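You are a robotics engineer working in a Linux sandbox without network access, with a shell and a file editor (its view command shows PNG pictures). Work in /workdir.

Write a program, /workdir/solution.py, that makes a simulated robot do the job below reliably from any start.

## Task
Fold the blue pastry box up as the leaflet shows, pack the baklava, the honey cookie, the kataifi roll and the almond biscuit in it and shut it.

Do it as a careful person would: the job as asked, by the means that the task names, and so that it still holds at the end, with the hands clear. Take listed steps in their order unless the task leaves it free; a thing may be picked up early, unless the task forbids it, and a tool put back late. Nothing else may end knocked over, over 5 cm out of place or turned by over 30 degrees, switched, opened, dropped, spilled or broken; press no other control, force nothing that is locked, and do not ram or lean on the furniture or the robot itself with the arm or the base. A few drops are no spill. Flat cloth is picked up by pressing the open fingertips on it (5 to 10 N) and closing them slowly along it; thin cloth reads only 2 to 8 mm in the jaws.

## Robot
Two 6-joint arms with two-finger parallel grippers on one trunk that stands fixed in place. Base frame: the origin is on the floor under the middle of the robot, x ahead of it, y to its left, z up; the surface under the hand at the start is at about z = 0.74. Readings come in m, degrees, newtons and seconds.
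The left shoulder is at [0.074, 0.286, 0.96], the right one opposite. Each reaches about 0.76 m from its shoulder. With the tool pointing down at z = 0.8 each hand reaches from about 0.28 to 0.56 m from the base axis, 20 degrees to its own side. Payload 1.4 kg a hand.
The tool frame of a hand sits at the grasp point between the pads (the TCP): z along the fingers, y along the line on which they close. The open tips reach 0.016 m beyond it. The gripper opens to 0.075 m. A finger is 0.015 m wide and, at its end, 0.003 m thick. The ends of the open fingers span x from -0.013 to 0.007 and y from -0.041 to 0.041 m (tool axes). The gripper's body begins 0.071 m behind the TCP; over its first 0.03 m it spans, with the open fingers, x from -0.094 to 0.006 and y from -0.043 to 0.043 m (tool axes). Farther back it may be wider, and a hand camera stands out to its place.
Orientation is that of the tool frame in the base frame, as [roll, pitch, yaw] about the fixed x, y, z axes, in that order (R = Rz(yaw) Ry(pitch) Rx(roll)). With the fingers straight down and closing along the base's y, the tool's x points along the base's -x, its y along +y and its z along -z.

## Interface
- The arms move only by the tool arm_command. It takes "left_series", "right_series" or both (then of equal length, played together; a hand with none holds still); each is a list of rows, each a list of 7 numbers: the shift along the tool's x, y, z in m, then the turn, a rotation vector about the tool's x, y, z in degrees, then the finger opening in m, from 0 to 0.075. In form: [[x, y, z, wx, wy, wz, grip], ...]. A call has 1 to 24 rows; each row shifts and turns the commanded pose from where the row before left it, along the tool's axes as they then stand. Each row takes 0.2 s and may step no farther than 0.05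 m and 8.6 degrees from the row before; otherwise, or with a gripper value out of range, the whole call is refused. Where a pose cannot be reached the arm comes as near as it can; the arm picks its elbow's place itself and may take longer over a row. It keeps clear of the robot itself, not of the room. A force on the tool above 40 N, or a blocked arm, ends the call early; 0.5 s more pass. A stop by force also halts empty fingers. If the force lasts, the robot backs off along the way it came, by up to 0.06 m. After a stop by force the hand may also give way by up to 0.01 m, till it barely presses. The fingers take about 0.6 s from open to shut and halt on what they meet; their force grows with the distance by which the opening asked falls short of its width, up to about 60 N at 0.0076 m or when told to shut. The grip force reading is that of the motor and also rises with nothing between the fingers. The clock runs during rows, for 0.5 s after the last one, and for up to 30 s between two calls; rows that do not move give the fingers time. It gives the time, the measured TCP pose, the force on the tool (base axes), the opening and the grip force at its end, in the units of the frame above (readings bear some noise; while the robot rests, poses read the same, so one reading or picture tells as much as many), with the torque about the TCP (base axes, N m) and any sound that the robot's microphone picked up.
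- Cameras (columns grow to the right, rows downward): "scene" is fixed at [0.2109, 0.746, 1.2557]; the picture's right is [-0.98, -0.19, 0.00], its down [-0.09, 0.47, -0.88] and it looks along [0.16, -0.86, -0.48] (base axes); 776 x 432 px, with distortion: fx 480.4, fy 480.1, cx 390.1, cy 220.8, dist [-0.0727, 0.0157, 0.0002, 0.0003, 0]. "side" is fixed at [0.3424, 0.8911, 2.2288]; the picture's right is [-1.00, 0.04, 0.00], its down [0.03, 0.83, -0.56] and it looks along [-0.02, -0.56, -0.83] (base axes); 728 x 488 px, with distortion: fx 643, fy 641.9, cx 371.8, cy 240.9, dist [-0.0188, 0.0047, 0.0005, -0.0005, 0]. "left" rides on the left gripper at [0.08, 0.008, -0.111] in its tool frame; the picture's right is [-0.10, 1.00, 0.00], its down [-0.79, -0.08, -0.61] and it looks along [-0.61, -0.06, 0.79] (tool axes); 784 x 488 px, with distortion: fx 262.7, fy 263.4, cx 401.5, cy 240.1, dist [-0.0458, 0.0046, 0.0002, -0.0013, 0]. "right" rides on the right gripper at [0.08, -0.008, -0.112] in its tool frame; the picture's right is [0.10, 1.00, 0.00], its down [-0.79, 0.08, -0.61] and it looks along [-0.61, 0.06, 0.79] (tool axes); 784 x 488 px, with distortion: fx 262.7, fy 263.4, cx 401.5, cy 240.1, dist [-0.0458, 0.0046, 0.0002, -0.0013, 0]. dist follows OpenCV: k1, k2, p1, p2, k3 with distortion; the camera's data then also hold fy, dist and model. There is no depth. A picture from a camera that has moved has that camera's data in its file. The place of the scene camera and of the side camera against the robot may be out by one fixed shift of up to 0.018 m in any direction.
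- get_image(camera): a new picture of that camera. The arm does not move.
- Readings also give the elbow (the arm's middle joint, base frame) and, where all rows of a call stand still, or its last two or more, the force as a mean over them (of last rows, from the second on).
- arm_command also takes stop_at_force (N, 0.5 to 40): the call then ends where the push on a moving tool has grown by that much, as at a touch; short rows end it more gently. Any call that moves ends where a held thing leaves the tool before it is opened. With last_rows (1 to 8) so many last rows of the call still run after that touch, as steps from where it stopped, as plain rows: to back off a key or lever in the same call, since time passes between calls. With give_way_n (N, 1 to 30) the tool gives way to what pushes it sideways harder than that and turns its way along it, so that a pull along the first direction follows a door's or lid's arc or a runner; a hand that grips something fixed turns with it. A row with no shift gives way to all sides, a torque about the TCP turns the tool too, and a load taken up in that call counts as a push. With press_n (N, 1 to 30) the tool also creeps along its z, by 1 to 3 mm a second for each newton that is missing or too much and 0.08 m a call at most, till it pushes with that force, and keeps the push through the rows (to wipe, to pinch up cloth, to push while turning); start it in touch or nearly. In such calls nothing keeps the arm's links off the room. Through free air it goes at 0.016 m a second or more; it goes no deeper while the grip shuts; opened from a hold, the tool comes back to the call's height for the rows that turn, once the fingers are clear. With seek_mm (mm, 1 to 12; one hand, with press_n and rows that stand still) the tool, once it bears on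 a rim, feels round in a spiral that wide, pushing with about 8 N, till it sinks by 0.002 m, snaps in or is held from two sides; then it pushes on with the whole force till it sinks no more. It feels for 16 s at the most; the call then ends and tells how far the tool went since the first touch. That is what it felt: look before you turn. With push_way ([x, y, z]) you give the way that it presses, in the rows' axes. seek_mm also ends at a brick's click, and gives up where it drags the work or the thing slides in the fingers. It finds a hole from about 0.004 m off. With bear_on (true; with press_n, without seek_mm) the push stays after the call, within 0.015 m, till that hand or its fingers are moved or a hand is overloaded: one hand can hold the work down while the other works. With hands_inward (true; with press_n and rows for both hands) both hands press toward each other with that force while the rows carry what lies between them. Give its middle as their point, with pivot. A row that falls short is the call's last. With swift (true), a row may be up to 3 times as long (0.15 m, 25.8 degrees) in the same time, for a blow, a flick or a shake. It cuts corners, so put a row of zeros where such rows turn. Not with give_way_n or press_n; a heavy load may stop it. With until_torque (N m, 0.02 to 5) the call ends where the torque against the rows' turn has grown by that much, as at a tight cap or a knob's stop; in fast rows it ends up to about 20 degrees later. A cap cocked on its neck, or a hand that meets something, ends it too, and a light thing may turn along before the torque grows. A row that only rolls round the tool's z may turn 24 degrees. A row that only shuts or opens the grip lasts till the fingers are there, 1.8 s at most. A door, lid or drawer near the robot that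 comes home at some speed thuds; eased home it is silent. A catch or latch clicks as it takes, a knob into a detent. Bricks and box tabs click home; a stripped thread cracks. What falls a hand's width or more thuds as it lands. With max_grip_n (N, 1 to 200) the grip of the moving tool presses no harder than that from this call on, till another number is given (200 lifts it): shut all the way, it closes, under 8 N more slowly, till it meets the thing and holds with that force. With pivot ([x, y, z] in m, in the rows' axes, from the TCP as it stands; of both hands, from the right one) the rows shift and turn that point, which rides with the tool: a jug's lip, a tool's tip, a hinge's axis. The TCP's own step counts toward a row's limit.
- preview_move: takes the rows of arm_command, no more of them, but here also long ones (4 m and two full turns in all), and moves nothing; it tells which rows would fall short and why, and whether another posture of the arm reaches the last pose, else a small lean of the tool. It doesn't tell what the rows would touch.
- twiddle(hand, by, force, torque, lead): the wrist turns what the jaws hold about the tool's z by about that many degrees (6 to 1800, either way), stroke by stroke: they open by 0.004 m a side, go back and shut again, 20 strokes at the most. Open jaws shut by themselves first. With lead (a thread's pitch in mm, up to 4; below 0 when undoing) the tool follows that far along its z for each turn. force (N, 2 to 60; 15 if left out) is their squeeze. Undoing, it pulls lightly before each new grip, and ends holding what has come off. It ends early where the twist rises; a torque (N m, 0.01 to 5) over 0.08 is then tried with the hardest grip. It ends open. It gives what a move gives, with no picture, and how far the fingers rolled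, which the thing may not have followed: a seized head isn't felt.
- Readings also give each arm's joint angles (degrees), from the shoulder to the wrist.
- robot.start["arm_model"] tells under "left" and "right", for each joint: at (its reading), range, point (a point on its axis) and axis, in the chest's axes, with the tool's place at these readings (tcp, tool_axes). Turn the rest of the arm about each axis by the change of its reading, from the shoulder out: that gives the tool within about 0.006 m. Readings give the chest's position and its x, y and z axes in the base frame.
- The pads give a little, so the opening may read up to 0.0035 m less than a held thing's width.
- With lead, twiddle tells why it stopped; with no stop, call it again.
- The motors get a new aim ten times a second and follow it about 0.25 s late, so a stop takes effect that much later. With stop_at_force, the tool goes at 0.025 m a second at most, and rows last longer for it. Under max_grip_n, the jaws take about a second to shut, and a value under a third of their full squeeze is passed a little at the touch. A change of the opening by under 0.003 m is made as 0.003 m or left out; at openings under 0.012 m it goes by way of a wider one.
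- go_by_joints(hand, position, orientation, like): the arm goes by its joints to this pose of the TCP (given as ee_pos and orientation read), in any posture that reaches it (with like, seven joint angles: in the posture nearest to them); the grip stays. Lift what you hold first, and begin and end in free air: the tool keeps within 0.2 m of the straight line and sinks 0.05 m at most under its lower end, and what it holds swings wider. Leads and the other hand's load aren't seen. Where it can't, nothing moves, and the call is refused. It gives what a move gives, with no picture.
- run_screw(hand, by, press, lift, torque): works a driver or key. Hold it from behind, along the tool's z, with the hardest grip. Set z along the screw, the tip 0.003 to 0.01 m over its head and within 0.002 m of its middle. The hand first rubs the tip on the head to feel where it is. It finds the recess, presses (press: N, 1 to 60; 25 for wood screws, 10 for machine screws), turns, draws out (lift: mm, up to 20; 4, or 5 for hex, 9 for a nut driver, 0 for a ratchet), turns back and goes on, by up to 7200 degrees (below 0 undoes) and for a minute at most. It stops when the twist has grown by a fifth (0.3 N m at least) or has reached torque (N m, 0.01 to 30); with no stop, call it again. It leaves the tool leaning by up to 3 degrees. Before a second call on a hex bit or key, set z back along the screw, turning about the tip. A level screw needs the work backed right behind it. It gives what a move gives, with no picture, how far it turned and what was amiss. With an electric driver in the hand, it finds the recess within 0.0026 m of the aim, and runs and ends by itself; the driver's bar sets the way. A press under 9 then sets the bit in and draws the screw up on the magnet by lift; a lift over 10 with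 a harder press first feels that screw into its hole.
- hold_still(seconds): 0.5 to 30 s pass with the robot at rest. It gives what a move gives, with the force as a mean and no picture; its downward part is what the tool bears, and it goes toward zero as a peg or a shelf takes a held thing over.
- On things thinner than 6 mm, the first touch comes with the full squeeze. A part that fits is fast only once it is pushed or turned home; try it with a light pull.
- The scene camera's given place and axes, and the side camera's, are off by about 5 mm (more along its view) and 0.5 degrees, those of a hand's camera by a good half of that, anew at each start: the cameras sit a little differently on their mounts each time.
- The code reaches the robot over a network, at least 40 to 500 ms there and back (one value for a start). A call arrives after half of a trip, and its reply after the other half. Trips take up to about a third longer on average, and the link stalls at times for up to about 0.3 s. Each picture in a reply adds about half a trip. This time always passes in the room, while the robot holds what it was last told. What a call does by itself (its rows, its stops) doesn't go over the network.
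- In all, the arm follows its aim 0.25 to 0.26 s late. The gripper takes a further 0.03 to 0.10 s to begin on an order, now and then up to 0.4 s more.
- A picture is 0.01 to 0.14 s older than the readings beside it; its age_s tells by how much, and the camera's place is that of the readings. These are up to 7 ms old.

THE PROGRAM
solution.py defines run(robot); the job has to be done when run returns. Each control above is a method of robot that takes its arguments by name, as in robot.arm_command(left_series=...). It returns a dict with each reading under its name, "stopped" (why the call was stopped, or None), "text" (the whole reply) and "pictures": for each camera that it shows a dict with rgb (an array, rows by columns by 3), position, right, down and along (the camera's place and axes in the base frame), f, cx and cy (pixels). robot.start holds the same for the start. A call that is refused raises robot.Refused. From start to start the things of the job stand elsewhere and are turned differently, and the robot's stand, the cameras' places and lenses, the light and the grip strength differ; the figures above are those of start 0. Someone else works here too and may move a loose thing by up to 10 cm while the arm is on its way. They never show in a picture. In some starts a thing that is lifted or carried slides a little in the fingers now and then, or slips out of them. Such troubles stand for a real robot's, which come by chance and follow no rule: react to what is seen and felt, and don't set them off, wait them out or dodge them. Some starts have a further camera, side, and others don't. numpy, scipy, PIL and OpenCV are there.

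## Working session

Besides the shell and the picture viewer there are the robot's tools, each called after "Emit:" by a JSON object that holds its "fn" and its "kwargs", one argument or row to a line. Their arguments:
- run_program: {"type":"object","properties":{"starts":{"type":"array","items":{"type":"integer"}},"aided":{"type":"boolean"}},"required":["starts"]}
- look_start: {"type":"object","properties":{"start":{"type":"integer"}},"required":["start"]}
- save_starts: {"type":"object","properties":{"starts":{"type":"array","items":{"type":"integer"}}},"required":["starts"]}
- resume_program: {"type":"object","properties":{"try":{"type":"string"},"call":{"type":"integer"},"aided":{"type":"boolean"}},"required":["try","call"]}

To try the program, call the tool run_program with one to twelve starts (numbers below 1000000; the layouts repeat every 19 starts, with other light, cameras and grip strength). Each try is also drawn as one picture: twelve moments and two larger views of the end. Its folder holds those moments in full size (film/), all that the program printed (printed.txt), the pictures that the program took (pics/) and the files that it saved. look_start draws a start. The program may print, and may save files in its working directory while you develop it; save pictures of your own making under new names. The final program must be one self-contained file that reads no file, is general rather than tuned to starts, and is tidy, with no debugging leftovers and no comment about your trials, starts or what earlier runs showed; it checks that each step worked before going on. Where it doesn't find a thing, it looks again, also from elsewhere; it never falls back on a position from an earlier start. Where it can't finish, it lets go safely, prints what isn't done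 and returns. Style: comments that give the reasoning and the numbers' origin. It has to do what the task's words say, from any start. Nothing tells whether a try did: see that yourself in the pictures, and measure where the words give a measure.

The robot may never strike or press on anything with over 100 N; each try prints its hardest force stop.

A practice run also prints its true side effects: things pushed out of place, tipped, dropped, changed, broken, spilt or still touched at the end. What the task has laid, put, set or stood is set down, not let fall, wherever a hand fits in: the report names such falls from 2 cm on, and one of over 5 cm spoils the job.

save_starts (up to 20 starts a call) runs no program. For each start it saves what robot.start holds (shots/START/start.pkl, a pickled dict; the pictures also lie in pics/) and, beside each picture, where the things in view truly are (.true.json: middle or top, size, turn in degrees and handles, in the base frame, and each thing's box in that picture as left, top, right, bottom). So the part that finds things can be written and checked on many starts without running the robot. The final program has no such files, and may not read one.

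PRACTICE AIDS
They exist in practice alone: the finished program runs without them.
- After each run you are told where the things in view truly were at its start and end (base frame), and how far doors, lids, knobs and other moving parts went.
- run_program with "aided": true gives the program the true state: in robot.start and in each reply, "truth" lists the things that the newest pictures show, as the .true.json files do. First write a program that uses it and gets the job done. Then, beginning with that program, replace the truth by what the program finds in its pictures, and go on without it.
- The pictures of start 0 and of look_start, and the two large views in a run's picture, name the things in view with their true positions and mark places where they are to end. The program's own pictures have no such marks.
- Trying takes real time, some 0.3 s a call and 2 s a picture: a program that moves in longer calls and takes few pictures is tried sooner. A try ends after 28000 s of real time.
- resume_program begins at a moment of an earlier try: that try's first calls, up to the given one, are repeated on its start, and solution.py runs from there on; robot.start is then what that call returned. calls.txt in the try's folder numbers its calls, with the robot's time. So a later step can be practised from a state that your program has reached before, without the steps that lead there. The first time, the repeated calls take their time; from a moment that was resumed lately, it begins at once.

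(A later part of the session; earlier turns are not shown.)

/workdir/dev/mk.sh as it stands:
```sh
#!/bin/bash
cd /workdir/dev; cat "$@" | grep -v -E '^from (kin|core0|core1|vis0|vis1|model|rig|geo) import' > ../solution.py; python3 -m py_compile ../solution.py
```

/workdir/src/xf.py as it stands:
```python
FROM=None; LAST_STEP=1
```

```bash
cd /workdir && cat src/p1_*.py
```

```text
"""Fold the blue pastry box, pack the four pastries in it and shut it.

The arms are soft and their readings are degrees off, so the program first
calibrates both against the flat blank, whose outline is known. From then on
it keeps a jointed model of the carton, fits it to the hand cameras' pictures
after every fold, and repeats a fold that did not take.

Lengths are in m, forces in N and angles in degrees unless a name says rad.
Places on the carton are (u, v, z) from the middle of its floor: u to the right
end, v towards the lid, z up. Moves are written for the right hand and end;
the left hand's are their mirror image.
"""
import itertools
import re
from collections import namedtuple
from functools import partial

import cv2
import numpy as np
from scipy import ndimage
from scipy.spatial.distance import cdist
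from scipy.spatial.transform import Rotation


class Trouble(Exception):
    """A step did not go as planned."""


# ---------------------------------------------------------------- geometry

U, V, Z = np.eye(3)
DOWN = np.diag([-1.0, 1.0, -1.0])       # fingers down, closing along the base's y


def exp(vector):
    return cv2.Rodrigues(np.asarray(vector, float))[0]


def log(matrix):
    return Rotation.from_matrix(matrix).as_rotvec()


def rot(axis, degrees):
    return exp(np.radians(degrees) * axis)


def cos_sin(degrees):
    return np.cos(np.radians(degrees)), np.sin(np.radians(degrees))


def skew(a):
    return np.array([[0, -a[2], a[1]], [a[2], 0, -a[0]], [-a[1], a[0], 0]])


def wrap(degrees, period=360):
    return (degrees + period / 2) % period - period / 2


def steps(start, end, size):
    """Even steps of at most that size, without the start and with the end."""
    return np.linspace(start, end, max(1, int(abs(end - start) / size + 0.999)) + 1)[1:]


def tool(yaw=0, pitch=0, roll=0):
    """A hand's attitude in the base frame. At yaw 0 its camera is on the robot's
    side; pitch leans it towards its camera and roll towards one finger."""
    return rot(Z, yaw) @ rot(V, -pitch) @ rot(U, roll) @ DOWN


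def lean(yaw=0, pitch=0, roll=0):
    """As tool(), in the carton's frame: yaw 0 closes along u, yaw 90 along v."""
    return rot(Z, 90) @ tool(yaw, pitch, roll)


def face(yaw, roll, pitch):
    """As lean(), but the fingers' flat faces stay parallel to a level crease."""
    return lean(yaw, 0, roll) @ rot(V, -pitch)


# -------------------------------------------------------------------- arms

JOINTS = [0, 1, 3, 4, 5, 6]             # the readings' third joint never moves
LINK_WEIGHTS = 9.81 * np.array([1.24, 0.85, 0.46, 0.35, 0.55])

# How this type of arm gives way, from shoulder to wrist, measured against the
# hand cameras: the motors' stiffness (N m/rad), the bending behind the encoders
# (rad/N m), the gears' play (rad) and the lag by friction (rad).
STIFFNESS = np.array([80, 80, 80, 10, 10, 10.0])
BENDING = np.array([0, 0.002, 0.0015, 0.012, 0.013, 0.01])
PLAY = np.array([0.003, 0.0005, 0.0005, 0.001, 0.001, 0.001])
LAG = np.radians([0.22, 0.7, 0.45, 0.45, 0.38, 0.36])

# The expected size of what calibration finds: joint offsets, the shoulder's
# shift and turn, the camera's shift and turn, further bending, further play.
ARM_SPREAD = np.r_[0.03, 0.04, 0.04, 0.06, 0.05, 0.04, [0.012] * 6, [0.003] * 3,
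                   [0.005] * 3, [0.001] * 3, [0.004] * 3, [0.002] * 6]

GIVE = 15                               # a hand's attitude may be out by this much at a joint limit
PAD = (-0.002, 0, 0.007)                # the middle of the fingers' grip, tool axes

# The robot keeps these balls off its own trunk, as preview_move shows: their
# middles in tool axes, and radii. They cover the camera, fingers, motor and body.
GUARD = np.array([(0.095, 0, -0.121, 0.021), (0, 0, 0, 0.058), (-0.044, 0, -0.12, 0.04)]
                 + [(x, y, -0.061, 0.038) for x in (-0.08, -0.005) for y in (-0.042, 0.042)])


def guard_balls(p, R):
    return p + GUARD[:, :3] @ R.T


def trunk_room(balls):
    """How far the guard's balls are from the trunk's slab (front x 0.152, top z 0.855)."""
    ahead, above = balls[..., 0] - 0.152, balls[..., 2] - 0.855
    outside = np.hypot(np.maximum(ahead, 0), np.maximum(above, 0))
    return (outside + np.minimum(np.maximum(ahead, above), 0) - GUARD[:, 3]).min(-1)


def reading_pose(reply, name):
    turn = Rotation.from_euler('xyz', reply[name + '_orientation'], degrees=True)
    return np.array(reply[name + '_ee_pos']), turn.as_matrix()


def camera_axes(picture):
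    a, _, b = np.linalg.svd(np.array([picture[k] for k in ('right', 'down', 'along')]).T)
    return a @ b


class Arm:
    """One arm's kinematics, as read and as calibrated, and what it was last told."""

    def __init__(self, start, side):
        self.side, self.name = side, 'right' if side > 0 else 'left'
        model, chest = start['arm_model'][self.name], np.array(start['chest axes'])
        self.q0 = np.radians(model['at'])[JOINTS]
        self.limits = np.radians(model['range'])[JOINTS]
        self.points = np.array(model['point'])[JOINTS] @ chest + start['chest position']
        axes = np.array(model['axis'])[JOINTS] @ chest
        self.axes = axes / np.linalg.norm(axes, axis=1)[:, None]
        a, _, b = np.linalg.svd((np.array(model['tool_axes']) @ chest).T)
        self.tcp0 = np.array(model['tcp']) @ chest + start['chest position'], a @ b
        p, R = reading_pose(start, self.name)
        picture = start['pictures'][self.name]
        self.mount = R.T @ (picture['position'] - p), R.T @ camera_axes(picture)
        self.errors = np.zeros(len(ARM_SPREAD))
        self.q, self.heading = None, np.zeros(6)
        self.read(start)
        self.restart(start)

    def chain(self, q):
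        """The TCP's pose by the readings, and a point and axis of each joint."""
        R, t, points, axes = np.eye(3), np.zeros(3), [], []
        for point, axis, angle in zip(self.points, self.axes, q - self.q0):
            points.append(R @ point + t)
            axes.append(R @ axis)
            R = R @ exp(axis * angle)
            t = points[-1] - R @ point
        return R @ self.tcp0[0] + t, R @ self.tcp0[1], np.array(points), np.array(axes)

    def jacobian(self, q, at=None):
        p, _, points, axes = self.chain(q)
        return np.vstack([np.cross(axes, (p if at is None else at) - points).T, axes.T])

    def weight_torques(self, q):
        p, R, P, axes = self.chain(q)
        middles = np.vstack([(P[1:4] + P[2:5]) / 2, P[5], p + R @ [-0.04, 0, -0.1]])
        torques = np.zeros(6)
        for j in range(1, 6):
            moment = LINK_WEIGHTS[j - 1:] @ (middles[j - 1:] - P[j])
            torques[j] = axes[j, 1] * moment[0] - axes[j, 0] * moment[1]
        return torques

    def true_pose(self, q, heading, exerted=0):
        """Where the TCP really is at these readings; heading tells on which side
        of its play each joint lies, exerted the torques with which they push."""
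        e = self.errors
        bent = (BENDING + e[18:24]) * (self.weight_torques(q) - exerted) - (PLAY + e[24:]) * heading
        p, R = self.chain(q + e[:6] + bent)[:2]
        turn = exp(e[9:12])
        return self.points[0] + e[6:9] + turn @ (p - self.points[0]), turn @ R

    def camera(self, q, heading, exerted=0):
        p, R = self.true_pose(q, heading, exerted)
        return (p + R @ (self.mount[0] + self.errors[12:15]),
                R @ exp(self.errors[15:18]) @ self.mount[1])

    def camera_slopes(self, q, heading):
        """How the camera's pose changes with each of the calibrated errors."""
        t, R = self.camera(q, heading)[0], self.true_pose(q, heading)[1]
        J = self.jacobian(q + self.errors[:6], t)
        shoulder = np.eye(6)
        shoulder[:3, 3:] = -skew(t - self.points[0])
        return np.hstack([J, shoulder, np.kron(np.eye(2), R), J * self.weight_torques(q), -J * heading])

    def within(self, q, degrees):
        return np.clip(q, self.limits[:, 0] + np.radians(degrees), self.limits[:, 1] - np.radians(degrees))

    def solve(self, way, q):
        """The readings near q that truly give this waypoint, and the degrees left to
        the nearest joint limit. At a limit the hand's attitude gives way, not its
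        place, and the margin is minus the degrees by which it does."""
        weights = np.repeat([1, 0.02], 3)
        for _ in range(30):
            p, R = self.true_pose(q, self.heading)
            p = p + R @ way.offset()
            miss, J = np.r_[way.point - p, log(way.turn @ R.T)], self.jacobian(q, p) * weights[:, None]
            for _ in range(2):          # the second time without the joints that are at a limit
                step = np.linalg.solve(J.T @ J + 1e-5 * np.eye(6), J.T @ (weights * miss))
                J[:, abs(self.within(q + 1e-3 * step, 3) - q) < 1e-12] = 0
            q, last = self.within(q + step * 0.4 / max(0.4, abs(step).max()), 3), q
            if abs(q - last).max() < 5e-4:
                break
        room = min((q - self.limits[:, 0]).min(), (self.limits[:, 1] - q).min())
        return q, np.degrees(room - np.linalg.norm(miss[3:]) - 50 * np.linalg.norm(miss[:3])) - 3

    def read(self, reply):
        """The angles come in tenths of a degree; the finer TCP reading refines them."""
        q = np.radians(reply[self.name + '_joint angles'])[JOINTS]
        J, miss = self.jacobian(q)[:3], reply[self.name + '_ee_pos'] - self.chain(q)[0]
        q = q + np.linalg.solve(J.T @ J + np.eye(6) / 36, J.T @ miss)
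        if self.q is not None:
            self.heading = np.clip(self.heading + (q - self.q) / 0.004, -1, 1)
        self.q, self.width = q, reply[self.name + '_gripper_width']
        self.squeeze = reply[self.name + '_gripper_force']
        self.force = np.array(reply[self.name + '_contact_force'])

    def restart(self, reply):
        """Go on from the measured pose, as the robot itself does after a stop."""
        self.told, self.aim = reading_pose(reply, self.name), self.q
        self.lead = self.exerted = np.zeros(6)
        self.way = Way(self, *self.true_pose(self.q, self.heading),
                       np.clip(self.width, 0, 0.075), spot=(0, 0, 0))

    def torques(self, way, q):
        """What the joints have to give for this waypoint's force."""
        return self.jacobian(q).T @ np.r_[way.force, np.cross(way.turn @ way.offset(), way.force)]

    def order(self, way, q):
        """The pose to ask for: beyond the aim by the joints' lag, and by as much as
        the arm gives way under the force that it is to exert."""
        self.lead = np.clip(self.lead + 8 * (q - self.aim), -LAG, LAG)
        self.aim, self.way, self.exerted = q, way, self.torques(way, q)
        q = q + self.lead + self.exerted * (1 / STIFFNESS + BENDING)
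        return self.chain(self.within(q, 1.3))[:2]      # the robot keeps 1 degree off its limits

    def miss(self):
        """From where the hand should be to where it is."""
        p, R = self.true_pose(self.q, self.heading, self.exerted)
        return p + R @ self.way.offset() - self.way.point


class Way:
    """A waypoint: a spot of the hand is at a point and pushes there with a force.

    The spot is on the inner face of finger -1 or +1, or midway between them (0);
    unless given, it is at the fingers' lowest corner. The way there takes at
    least so many rows."""

    def __init__(self, arm, point, turn, gap, finger=0, force=(0, 0, 0), spot=None, rows=1):
        self.arm, self.turn, self.gap, self.finger = arm, turn, gap, finger
        self.point, self.force = np.array(point, float), np.array(force, float)
        self.spot, self.rows = spot, rows

    def but(self, **changes):
        return Way(**{**vars(self), **changes})

    def offset(self):
        spot = self.spot
        if spot is None:        # the tip is 9 mm wide, with corners of 2 mm radius
            down = -self.turn[2] * [1, 0, 1]
            down /= np.linalg.norm(down)
            spot = [0.0015 + np.clip(0.02 * down[0], -0.003, 0.003), 0, 0.014] + 0.002 * down
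        return spot + self.finger * self.gap / 2 * V

    def tcp(self):
        return self.point - self.turn @ self.offset()

    def after(self, last):
        """The rows that lead here: at most 45 mm, 8 degrees and 4 N each."""
        start = last.tcp() + last.turn @ last.but(finger=self.finger, spot=self.spot).offset()
        turn, shift, push = log(self.turn @ last.turn.T), self.point - start, self.force - last.force
        sizes = [np.linalg.norm(a) / b for a, b in (
            (shift, 0.045), (self.tcp() - last.tcp(), 0.045), (turn, np.radians(8)), (push, 4))]
        count = max(self.rows, int(max(sizes) + 0.9999))
        return [self.but(point=start + shift * t, turn=exp(turn * t) @ last.turn, rows=1,
                         gap=last.gap + (self.gap - last.gap) * t, force=last.force + push * t)
                for t in np.arange(1, count + 1) / count]


def trace(arm, ways):
    """The rows through these waypoints with their joint angles, and the least margin."""
    path, least = [(arm.way, arm.aim)], 180
    for way in ways:
        for row in way.after(path[-1][0]):
            q, margin = arm.solve(row, path[-1][1])
            path.append((row, q))
            least = min(least, margin)
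            if least < -GIVE:
                break
    return path[1:], least


def in_reach(ways):
    """The leading ones of these waypoints that the hand reaches clear of the trunk, and by
    how much at least it would sink below them if its push met nothing."""
    arm, q, sink = ways[0].arm, ways[0].arm.aim, [1]
    for way in ways:
        q, margin = arm.solve(way, q)
        p, R = arm.chain(q)[:2]
        if margin < 0 or trunk_room(guard_balls(p, R)) < 0.005:
            break
        sink.append((p - arm.chain(q + arm.torques(way, q) / STIFFNESS)[0])[2])
    return ways[:len(sink) - 1], min(sink)


class Rig:
    """Moves both arms along waypoints and takes pictures."""

    def __init__(self, robot):
        self.robot, self.clicks, self.astray, self.carrying = robot, 0, False, False
        self.arms = {side: Arm(robot.start, side) for side in (1, -1)}
        self.script = None              # in a rehearsal, it gathers the rows and nothing moves

    def take(self, reply):
        self.reply = reply
        for arm in self.arms.values():
            arm.read(reply)
        self.clicks += ''.join(re.findall('heard:.*', reply['text'])).count('click')

    def wait(self, seconds):
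        if self.script is None:
            self.take(self.robot.hold_still(seconds=seconds))

    def move(self, *ways, **options):
        """Each hand goes through its own of these waypoints, both at the same time."""
        paths, pressing = {}, []
        for arm in self.arms.values():
            own = [way for way in ways if way.arm is arm]
            if max(np.linalg.norm(way.force) for way in [arm.way, *own]) > 5:
                pressing.append('(%s hand)' % arm.name)
            if own:
                paths[arm], margin = trace(arm, own)
                if self.script is not None:
                    self.script += [(way.point, guard_balls(*arm.order(way, q))) for way, q in paths[arm]]
                elif margin < -GIVE:
                    raise Trouble('the %s arm cannot reach' % arm.name)
        count, done, stops = max(map(len, paths.values())), 0, 0
        while done < count and self.script is None:
            index = self.play(paths, done, count, options)
            done, stop = index[-1] + 1, self.reply['stopped']
            if stop:
                # Both hands are slack now. They take up their aims again if a flap only slid
                # out of the fingers, or the force peaked in a hand that was meant to press.
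                for arm in self.arms.values():
                    paths.setdefault(arm, [(arm.way, arm.aim)])
                    arm.restart(self.reply)
                row, stops = re.search(r'row (\d+)', stop), stops + 1
                if self.carrying or stops > 4 or not row or not any(why in stop for why in ['left the tool', *pressing]):
                    raise Trouble('a move was stopped')
                done = index[min(int(row.group(1)), len(index)) - 1]
            elif 'out of reach' in self.reply['text']:
                self.astray = True
                for arm in self.arms.values():
                    arm.restart(self.reply)
                raise Trouble('an arm fell short')

    def play(self, paths, first, count, options):
        """Sends one call's worth of the paths and tells each row's place in them."""
        series, index = {arm: [] for arm in paths}, []
        for i in range(first, count):
            if len(index) > 18:         # leaves room to split the next row up
                break
            shifts = {}
            for arm, path in paths.items():
                (p0, R0), gap = arm.told, arm.way.gap
                p, R = arm.order(*path[min(i, len(path) - 1)])
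                while trunk_room(guard_balls(p, R)) < 0:    # giving way here keeps the robot's aim known
                    p = p + 0.001 * U
                arm.told, shifts[arm] = (p, R), (R0.T @ (p - p0), log(R0.T @ R), gap)
            parts = 1 + int(max(max(np.linalg.norm(shift) / 0.049, np.linalg.norm(turn) / np.radians(8.5))
                                for shift, turn, _ in shifts.values()))
            for j in range(parts):
                index.append(i)
                for arm, (shift, turn, gap) in shifts.items():
                    gap = np.clip(gap + (arm.way.gap - gap) * (j + 1) / parts, 0, 0.075)
                    series[arm].append(np.r_[exp(-turn * j / parts) @ shift / parts,
                                             np.degrees(turn) / parts, gap].tolist())
        self.take(self.robot.arm_command(**{arm.name + '_series': rows for arm, rows in series.items()},
                                         **options))
        return index

    def regain(self):
        """Rows count from the robot's own aim, which is not known exactly once an arm
        has fallen short. A move by joints, in free air, sets it anew."""
        for arm in self.arms.values() if self.astray else ():
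            p, R = arm.told
            self.take(self.robot.go_by_joints(
                hand=arm.name, position=p.tolist(), like=np.insert(np.degrees(arm.aim), 2, 0).tolist(),
                orientation=Rotation.from_matrix(R).as_euler('xyz', degrees=True).tolist()))
        self.astray = False
```

```bash
cd /workdir/src && ls && cat go.sh mk.sh sum.sh && cat p2_*.py
```

```text
crit.pkl
dbg.py
dry.py
e.py
ed.py
g1.py
g2.py
g3.py
g4.py
go.sh
guard.pkl
logs.sh
mk.sh
mv.py
off.py
p1_arms.py
p2_carton.py
p3_survey.py
p4_bench.py
p5_folds.py
p6_pastries.py
p7_pack.py
pic.py
rd.py
rf.py
sum.sh
t0.py
t1.py
t10.py
t11.py
t12.py
t13.py
t14.py
t15.py
t2.py
t20.py
t21.py
t22.py
t23.py
t24.py
t25.py
t26.py
t27.py
t28.py
t3.py
t4.py
t5.py
t6.py
t7.py
t8.py
t9.py
tr.py
x1.py
x2.py
x3.py
x4.py
x5.py
x6.py
xf.py
#!/bin/bash
# go.sh [run ck [last]]  builds solution.py for a whole or resumed run
cd /workdir/src
if [ -n "$2" ]; then echo "FROM=('$1','$2'); LAST_STEP=${3:-99}" > xf.py; grep "KEEP $2 " ../runs/$1/log.txt; else echo "FROM=None; LAST_STEP=${1:-99}" > xf.py; fi
./mk.sh dbg.py x3.py xf.py
#!/bin/bash
cd /workdir/src; cat p[0-9]_*.py "$@" > ../solution.py; python3 -m py_compile ../solution.py
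#!/bin/bash
# short account of the newest batch
cd /workdir/runs; n=${1:-$(ls -d [0-9]*|tail -1|cut -c1-3)}; for d in ${n}_*; do echo "== $d $(grep KEEP $d/log.txt | awk '{printf "%s:%s ",$2,$3}') $(grep KEEP $d/log.txt | tail -1 | cut -d' ' -f4)"; grep -E "STOP|Trouble|NOFIT|Error|thud|crack" $d/log.txt | cut -c1-150 | head -${2:-6}; done


# ------------------------------------------------------------------ carton

HALF_CARD = 0.0008                      # the board is 1.6 mm thick


def end_panel(name, side):
    return '%s %s' % ('right' if side > 0 else 'left', name)


def list_panels():
    """For each panel its parent, a point and the direction of its crease, and its
    outline in the flat blank, as measured in rectified pictures of it."""
    def whole(half):
        return half + [(-u, v) for u, v in half[::-1]]

    panels = {
        'floor': (None, (0, 0.0535), -U, whole([(0.1005, -0.0535), (0.1005, 0.0535)])),
        'front': ('floor', (0, -0.0535), -U, whole([(0.0983, -0.0535), (0.0983, -0.1031)])),
        'back': ('floor', (0, 0.0535), U, whole([(0.0983, 0.0535), (0.0983, 0.1034)])),
        'lid': ('back', (0, 0.1034), U, whole([(0.0925, 0.1034), (0.0925, 0.2079)])),
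        'tuck': ('lid', (0, 0.2079), U, whole([(0.088, 0.2079), (0.0876, 0.2348), (0.082, 0.2458),
                                               (0.0709, 0.2522)]))}
    ear = [(0.0983, 0.0555), (0.1473, 0.058), (0.1473, 0.086), (0.1223, 0.1002), (0.0983, 0.1016)]
    ends = {
        'outer': ('floor', [(0.1005, -0.0535), (0.1508, -0.0535), (0.1508, 0.0535), (0.1005, 0.0535)]),
        'top': ('outer', [(0.1508, -0.052), (0.1556, -0.052), (0.1556, 0.052), (0.1508, 0.052)]),
        'inner': ('top', [(0.1556, -0.0513), (0.2041, -0.048), (0.2041, 0.048), (0.1556, 0.0513)]),
        'front ear': ('front', [(u, -v) for u, v in ear]),
        'back ear': ('back', ear),
        'wing': ('lid', [(0.0925, 0.1055), (0.1008, 0.1073), (0.1115, 0.1148), (0.1212, 0.1268),
                         (0.1339, 0.1509), (0.1337, 0.1888), (0.0925, 0.2034)])}
    for side in (1, -1):
        for name, (parent, outline) in ends.items():
            panels[end_panel(name, side)] = (parent if parent in panels else end_panel(parent, side),
                                             (side * outline[0][0], 0), -side * V,
                                             [(side * u, v) for u, v in outline])
    return panels


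PANELS = list_panels()
NAMES = list(PANELS)
OUTLINES = [np.c_[outline, np.zeros(len(outline))] for *_, outline in PANELS.values()]


def edge_samples():
    """Points every 5 mm along all panels' edges, the edges' directions and panels."""
    points, along, owner = [], [], []
    for i, outline in enumerate(OUTLINES):
        for a, b in zip(outline, np.roll(outline, -1, 0)):
            length = np.linalg.norm(b - a)
            count = int(length / 0.005)
            for t in (np.arange(count) + 0.5) / max(count, 1):
                points.append(a + (b - a) * t)
                along.append((b - a) / length)
                owner.append(i)
    return np.array(points), np.array(along), np.array(owner)


def carried_by():
    """Row i marks the creases that move panel i."""
    moved = np.eye(len(NAMES), dtype=bool)
    for i, (parent, *_) in enumerate(PANELS.values()):
        if parent:
            moved[i] |= moved[NAMES.index(parent)]
    return moved


EDGE_POINTS, EDGE_ALONG, EDGE_OWNER = edge_samples()
CARRIED = carried_by()


class Carton:
    """The carton's place on the table and the angle of each crease. The floor's
    angle is how far the whole has tipped back over its rear edge."""

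    def __init__(self, place, yaw, angles=None):
        self.place, self.yaw = np.array(place, float), yaw
        self.angles = dict(angles or dict.fromkeys(NAMES, 0.0))

    def copy(self):
        return Carton(self.place, self.yaw, self.angles)

    def pose(self):
        return np.r_[self.place[:2], self.yaw]

    @property
    def axes(self):
        """Yaw 0 has the lid pointing away from the robot."""
        return rot(Z, self.yaw - 90)

    def frames(self):
        """The shift and turn that take each panel from the flat blank to its place."""
        frames = {None: (self.place + HALF_CARD * Z, self.axes)}
        for name, (parent, (u, v), axis, _) in PANELS.items():
            (p, R), hinge = frames[parent], np.array([u, v, 0])
            turned = R @ rot(axis, self.angles[name])
            frames[name] = p + (R - turned) @ hinge, turned
        return [frames[name] for name in NAMES]

    def corners(self):
        return [p + outline @ R.T for (p, R), outline in zip(self.frames(), OUTLINES)]

    def edges(self):
        """Points every 15 mm along the panels' edges, as (u, v, z)."""
        shifts, turns = (np.array(part)[EDGE_OWNER] for part in zip(*self.frames()))
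        return (shifts + np.einsum('nij,nj->ni', turns, EDGE_POINTS) - self.place)[::3] @ self.axes


class Panel:
    """A panel of the carton's right half, in the carton's frame, with the creases
    from the floor out to it at these angles."""

    def __init__(self, name, *angles):
        carton, link = Carton((0, 0, 0), 90), name
        for angle in angles[::-1]:
            carton.angles[link], link = angle, PANELS[link][0]
        (shift, turn), (_, hinge, axis, _) = carton.frames()[NAMES.index(name)], PANELS[name]
        self.origin = shift + turn @ [*hinge, 0]
        self.along, self.out, self.inward = turn @ abs(axis), turn @ np.cross(Z, axis), turn @ Z

    def at(self, along, out, inward=0):
        """The point so far along the crease, out from it and off the panel's middle."""
        return self.origin + along * self.along + out * self.out + inward * self.inward


# ---------------------------------------------------------------- pictures

# Sections of a finger: their z, their span in x and their thickness, in tool axes.
FINGER = [(0.016, (-0.003, 0.006), 0.003), (-0.01, (-0.013, 0.007), 0.009), (-0.05, (-0.045, 0.007), 0.03),
          (-0.07, (-0.06, 0.007), 0.022)]


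class View:
    """A hand camera's picture, freed of distortion and sorted by colour."""

    def __init__(self, robot, arm):
        picture = robot.get_image(camera=arm.name)['pictures'][arm.name]
        self.arm, self.q, self.heading, self.exerted = arm, arm.q, arm.heading, arm.exerted
        self.width, self.slack = arm.width, 1 + np.linalg.norm(arm.way.force) / 6
        self.lens = np.array([[picture['f'], 0, picture['cx']], [0, picture['fy'], picture['cy']], [0, 0, 1]])
        self.rgb = cv2.undistort(picture['rgb'], self.lens, np.array(picture['dist'], float))
        self.locate()

    def locate(self):
        self.place, self.axes = self.arm.camera(self.q, self.heading, self.exerted)

    def project(self, points):
        inside = (points - self.place) @ self.axes
        return inside[..., :2] / np.maximum(inside[..., 2:], 0.01) @ self.lens[:2, :2] + self.lens[:2, 2]

    def colours(self):
        """Per pixel: how blue it is (the card reads about +0.2, wood -0.25 and grey
        things -0.1), its brightness against the wood's, red less blue, red less green."""
        rgb = cv2.GaussianBlur(self.rgb.astype(np.float32), (0, 0), 0.7)
        total, warmth = rgb.sum(2), rgb[..., 0] - rgb[..., 2]
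        blue = -warmth / (total + 30)
        wood = total[blue < -0.18]
        colours = np.dstack([blue, total / (np.median(wood) if wood.size > 1000 else 300), warmth, rgb[..., 0] - rgb[..., 1]])
        return colours * (self.own_hand() == 0)[..., None]

    def own_hand(self):
        """A mask of the gripper in its own picture, where it may shine like the wood."""
        parts = [[(x, y, z) for x in (-0.093, 0.008) for y in (-0.046, 0.046) for z in (-0.12, -0.062)]]
        for side in (1, -1):
            parts += [[(x, side * (self.width / 2 + y), z) for z, xs, thick in FINGER[i:i + 2] for x in xs for y in (0, thick)]
                      for i in range(len(FINGER) - 1)]
        mask, (place, axes) = np.zeros(self.rgb.shape[:2], np.uint8), self.arm.mount
        for corners in parts:
            inside = (np.array(corners) - place) @ axes
            pixels = inside[:, :2] / inside[:, 2:] @ self.lens[:2, :2] + self.lens[:2, 2]
            cv2.fillConvexPoly(mask, cv2.convexHull(pixels.astype(np.int32)), 1)
        return mask


def is_card(colours):
    return colours[..., 0] > 0.03


def is_wood(colours):
    return colours[..., 0] < -0.18


def is_background(colours):
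    """Wood, or anything light; the hands are dark grey and may hide the card."""
    return is_wood(colours) | ((colours[..., 0] < 0) & (colours[..., 1] > 0.6))


def sample(image, pixels):
    pixels = pixels.astype(np.float32)
    return cv2.remap(image, pixels[..., 0], pixels[..., 1], cv2.INTER_LINEAR)


def silhouette(carton, view, shrink=1):
    mask = np.zeros(view.rgb[::shrink, ::shrink].shape[:2], np.uint8)
    for corners in carton.corners():
        pixels = np.clip(view.project(corners) / shrink, -4000, 4000)
        cv2.fillConvexPoly(mask, np.round(pixels * 8).astype(np.int32), 1, shift=3)
    return mask


class Fit:
    """Fits the carton's outline to the border between blue and background.

    The unknowns are the carton's x, y and yaw, its crease angles, and each
    camera's own error; each has a prior of the given spread."""

    def __init__(self, carton, views, shift, yaw, angles, camera=(0.0007, 0.15)):
        self.carton, self.views = carton.copy(), views
        self.colours = [view.colours() for view in views]
        self.evidence = [(is_card(c) * 1.0 - is_background(c))[::4, ::4] for c in self.colours]
        self.spread = np.r_[shift, shift, np.radians(yaw), np.radians([angles[n] for n in NAMES]),
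                            np.kron([view.slack for view in views], np.repeat([camera[0], np.radians(camera[1])], 3))]
        self.moved = np.zeros(len(self.spread))

    def apply(self, step):
        self.moved = self.moved + step
        self.carton.place[:2] += step[:2]
        self.carton.yaw += np.degrees(step[2])
        for name, change in zip(NAMES, step[3:]):
            self.carton.angles[name] += np.degrees(change)
        for view, change in zip(self.views, step[len(NAMES) + 3:].reshape(-1, 6)):
            view.place, view.axes = view.place + change[:3], exp(change[3:]) @ view.axes

    def overlap(self):
        """Blue pixels less background pixels within the outline, at quarter size."""
        return sum(float((silhouette(self.carton, view, 4) * evidence).sum())
                   for view, evidence in zip(self.views, self.evidence))

    def scan(self, unknown, changes):
        """Tries these changes of one unknown and keeps the one that overlaps best."""
        unit, scores = np.eye(len(self.spread))[unknown], []
        for change in changes:
            self.apply(unit * change)
            scores.append(self.overlap() - 8 * min(abs(self.moved[unknown] / self.spread[unknown]), 3))
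            self.apply(-unit * change)
        self.apply(unit * changes[np.argmax(scores)])

    def narrow(self, shift, yaw, angle):
        """Centres the priors on what the scans found, with these spreads at most."""
        self.moved[:] = 0
        limits = np.r_[shift, shift, np.radians([yaw] + [angle] * len(NAMES))]
        self.spread[:len(limits)] = np.minimum(self.spread[:len(limits)], limits)

    def outline(self, index):
        """The outline's points in a view, their outward normals, and how far they
        move along these with each unknown."""
        view, frames = self.views[index], self.carton.frames()
        shifts, turns = (np.array(part)[EDGE_OWNER] for part in zip(*frames))
        points = shifts + np.einsum('nij,nj->ni', turns, EDGE_POINTS)
        # Cut edges show the brown flutes, so the blue ends with the near face.
        normal = turns[:, :, 2]
        points += HALF_CARD * normal * np.sign(((view.place - points) * normal).sum(1))[:, None]
        pixels = view.project(points)
        along = view.project(points + 1e-3 * np.einsum('nij,nj->ni', turns, EDGE_ALONG)) - pixels
        out = along[:, ::-1] * [1, -1] / (np.linalg.norm(along, axis=1)[:, None] + 1e-9)
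        mask = silhouette(self.carton, view).astype(np.float32)
        cover = sample(mask, pixels[:, None] + out[:, None] * np.array([[-7], [-3], [3], [7]]))
        out *= np.where(cover[:, 2] > cover[:, 1], -1, 1)[:, None]
        inside = (points - view.place) @ view.axes
        keep = ((abs(cover[:, 1] - cover[:, 2]) > 0.9) & (abs(cover[:, 0] - cover[:, 3]) > 0.9)
                & (inside[:, 2] > 0.03) & (abs(pixels / mask.shape[::-1] - 0.5) < 0.485).all(1))
        points, pixels, out, inside = points[keep], pixels[keep], out[keep], inside[keep]
        scaled = out @ view.lens[:2, :2] / inside[:, 2:]
        pull = np.c_[scaled, -(scaled * inside[:, :2]).sum(1) / inside[:, 2]] @ view.axes.T
        slopes = np.zeros((len(points), len(self.spread)))
        slopes[:, :2] = pull[:, :2]
        slopes[:, 2] = np.cross(points - self.carton.place, pull)[:, 2]
        for i, ((p, R), (_, (u, v), axis, _)) in enumerate(zip(frames, PANELS.values())):
            moment = np.cross(points - p - R @ [u, v, 0], pull) @ (R @ axis)
            slopes[:, i + 3] = moment * CARRIED[EDGE_OWNER[keep], i]
        first = len(NAMES) + 3 + 6 * index
        slopes[:, first:first + 6] = -np.c_[pull, np.cross(points - view.place, pull)]
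        return pixels, out, slopes

    def borders(self, index, pixels, out, reach):
        """How far out from each point the nearest true border lies (NaN if none)."""
        offsets = np.arange(-int(reach.max()) - 3, int(reach.max()) + 3.1, 0.5)
        line = sample(self.colours[index], pixels[:, None] + out[:, None] * offsets[:, None])
        distance = abs(offsets[6:-6]) / reach[:, None]
        rise = (line[:, 7:-5, 2] - line[:, 5:-7, 2]) * (1 - 0.4 * distance)
        rise *= is_card(line[:, :-12]) & is_background(line[:, 12:]) & (distance <= 1)
        best = rise.argmax(1)
        ramp = line[np.arange(len(best))[:, None], best[:, None] + np.arange(13), 2]
        low, high = ramp[:, :2].mean(1)[:, None], ramp[:, -2:].mean(1)[:, None]
        found = offsets[best] - 0.25 + 0.5 * np.clip((high - ramp) / np.maximum(high - low, 1), 0, 1).sum(1)
        return np.where(rise.max(1) > 4, found, np.nan)

    def refine(self, shares=(1, 0.7, 0.45, 0.3, 0.15, 0.07, 0, 0)):
        """Each round searches a smaller share of the prior's range (3 to 45 pixels)."""
        prior = np.diag(self.spread ** -2.0)
        for share in shares:
            rows = [np.zeros((0, len(self.spread) + 2))]
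            for index in range(len(self.views)):
                pixels, out, slopes = self.outline(index)
                if len(pixels):
                    reach = np.clip(2.5 * share * np.linalg.norm(slopes * self.spread, axis=1), 3, 45)
                    rows.append(np.c_[self.borders(index, pixels, out, reach), reach, slopes])
            rows = np.vstack(rows)
            rows = rows[np.isfinite(rows[:, 0])]
            found, scale, slopes = rows[:, 0], rows[:, 1] / 4, rows[:, 2:]
            step = np.zeros(len(self.spread))
            for _ in range(4):          # neighbours share their errors: count four as one
                weights = 0.25 / (scale ** 2 + (found - slopes @ step) ** 2)
                self.information = slopes.T @ (slopes * weights[:, None])
                step = np.linalg.solve(self.information + prior, slopes.T @ (weights * found) - prior @ self.moved)
            self.apply(step)
        self.matches = int((abs(found - slopes @ step) < 1.2).sum())
        self.doubt = np.sqrt(np.diag(np.linalg.inv(self.information + prior)))
        return self

    def misfit(self):
        """The share of the outline's area that is plainly background, or that is
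        blue just outside it. Pastries in the folded box and the lid's print do not count."""
        wrong = area = 0
        inside = np.array(list(itertools.product((-0.09, 0.09), (-0.05, 0.05), (0, 0.033))))
        exempt = [self.carton.place + inside @ self.carton.axes.T, self.carton.corners()[NAMES.index('lid')]]
        for view, evidence in zip(self.views, self.evidence):
            mask = silhouette(self.carton, view, 4)
            core, rim, ring = (f(mask, np.ones((n, n))) > 0 for f, n in
                               ((cv2.erode, 3), (cv2.dilate, 3), (cv2.dilate, 9)))
            area += (core & (evidence != 0)).sum()
            for corners in exempt[:int(self.carton.angles['tuck'] > 45) + int(self.carton.angles['lid'] > 20)]:
                core &= cv2.fillConvexPoly(0 * mask, cv2.convexHull((view.project(corners) / 4).astype(np.int32)), 1) == 0
            wrong += (core & (evidence < 0)).sum() + (ring & ~rim & (evidence > 0)).sum()
        return (wrong + 1) / (area + 1)
```

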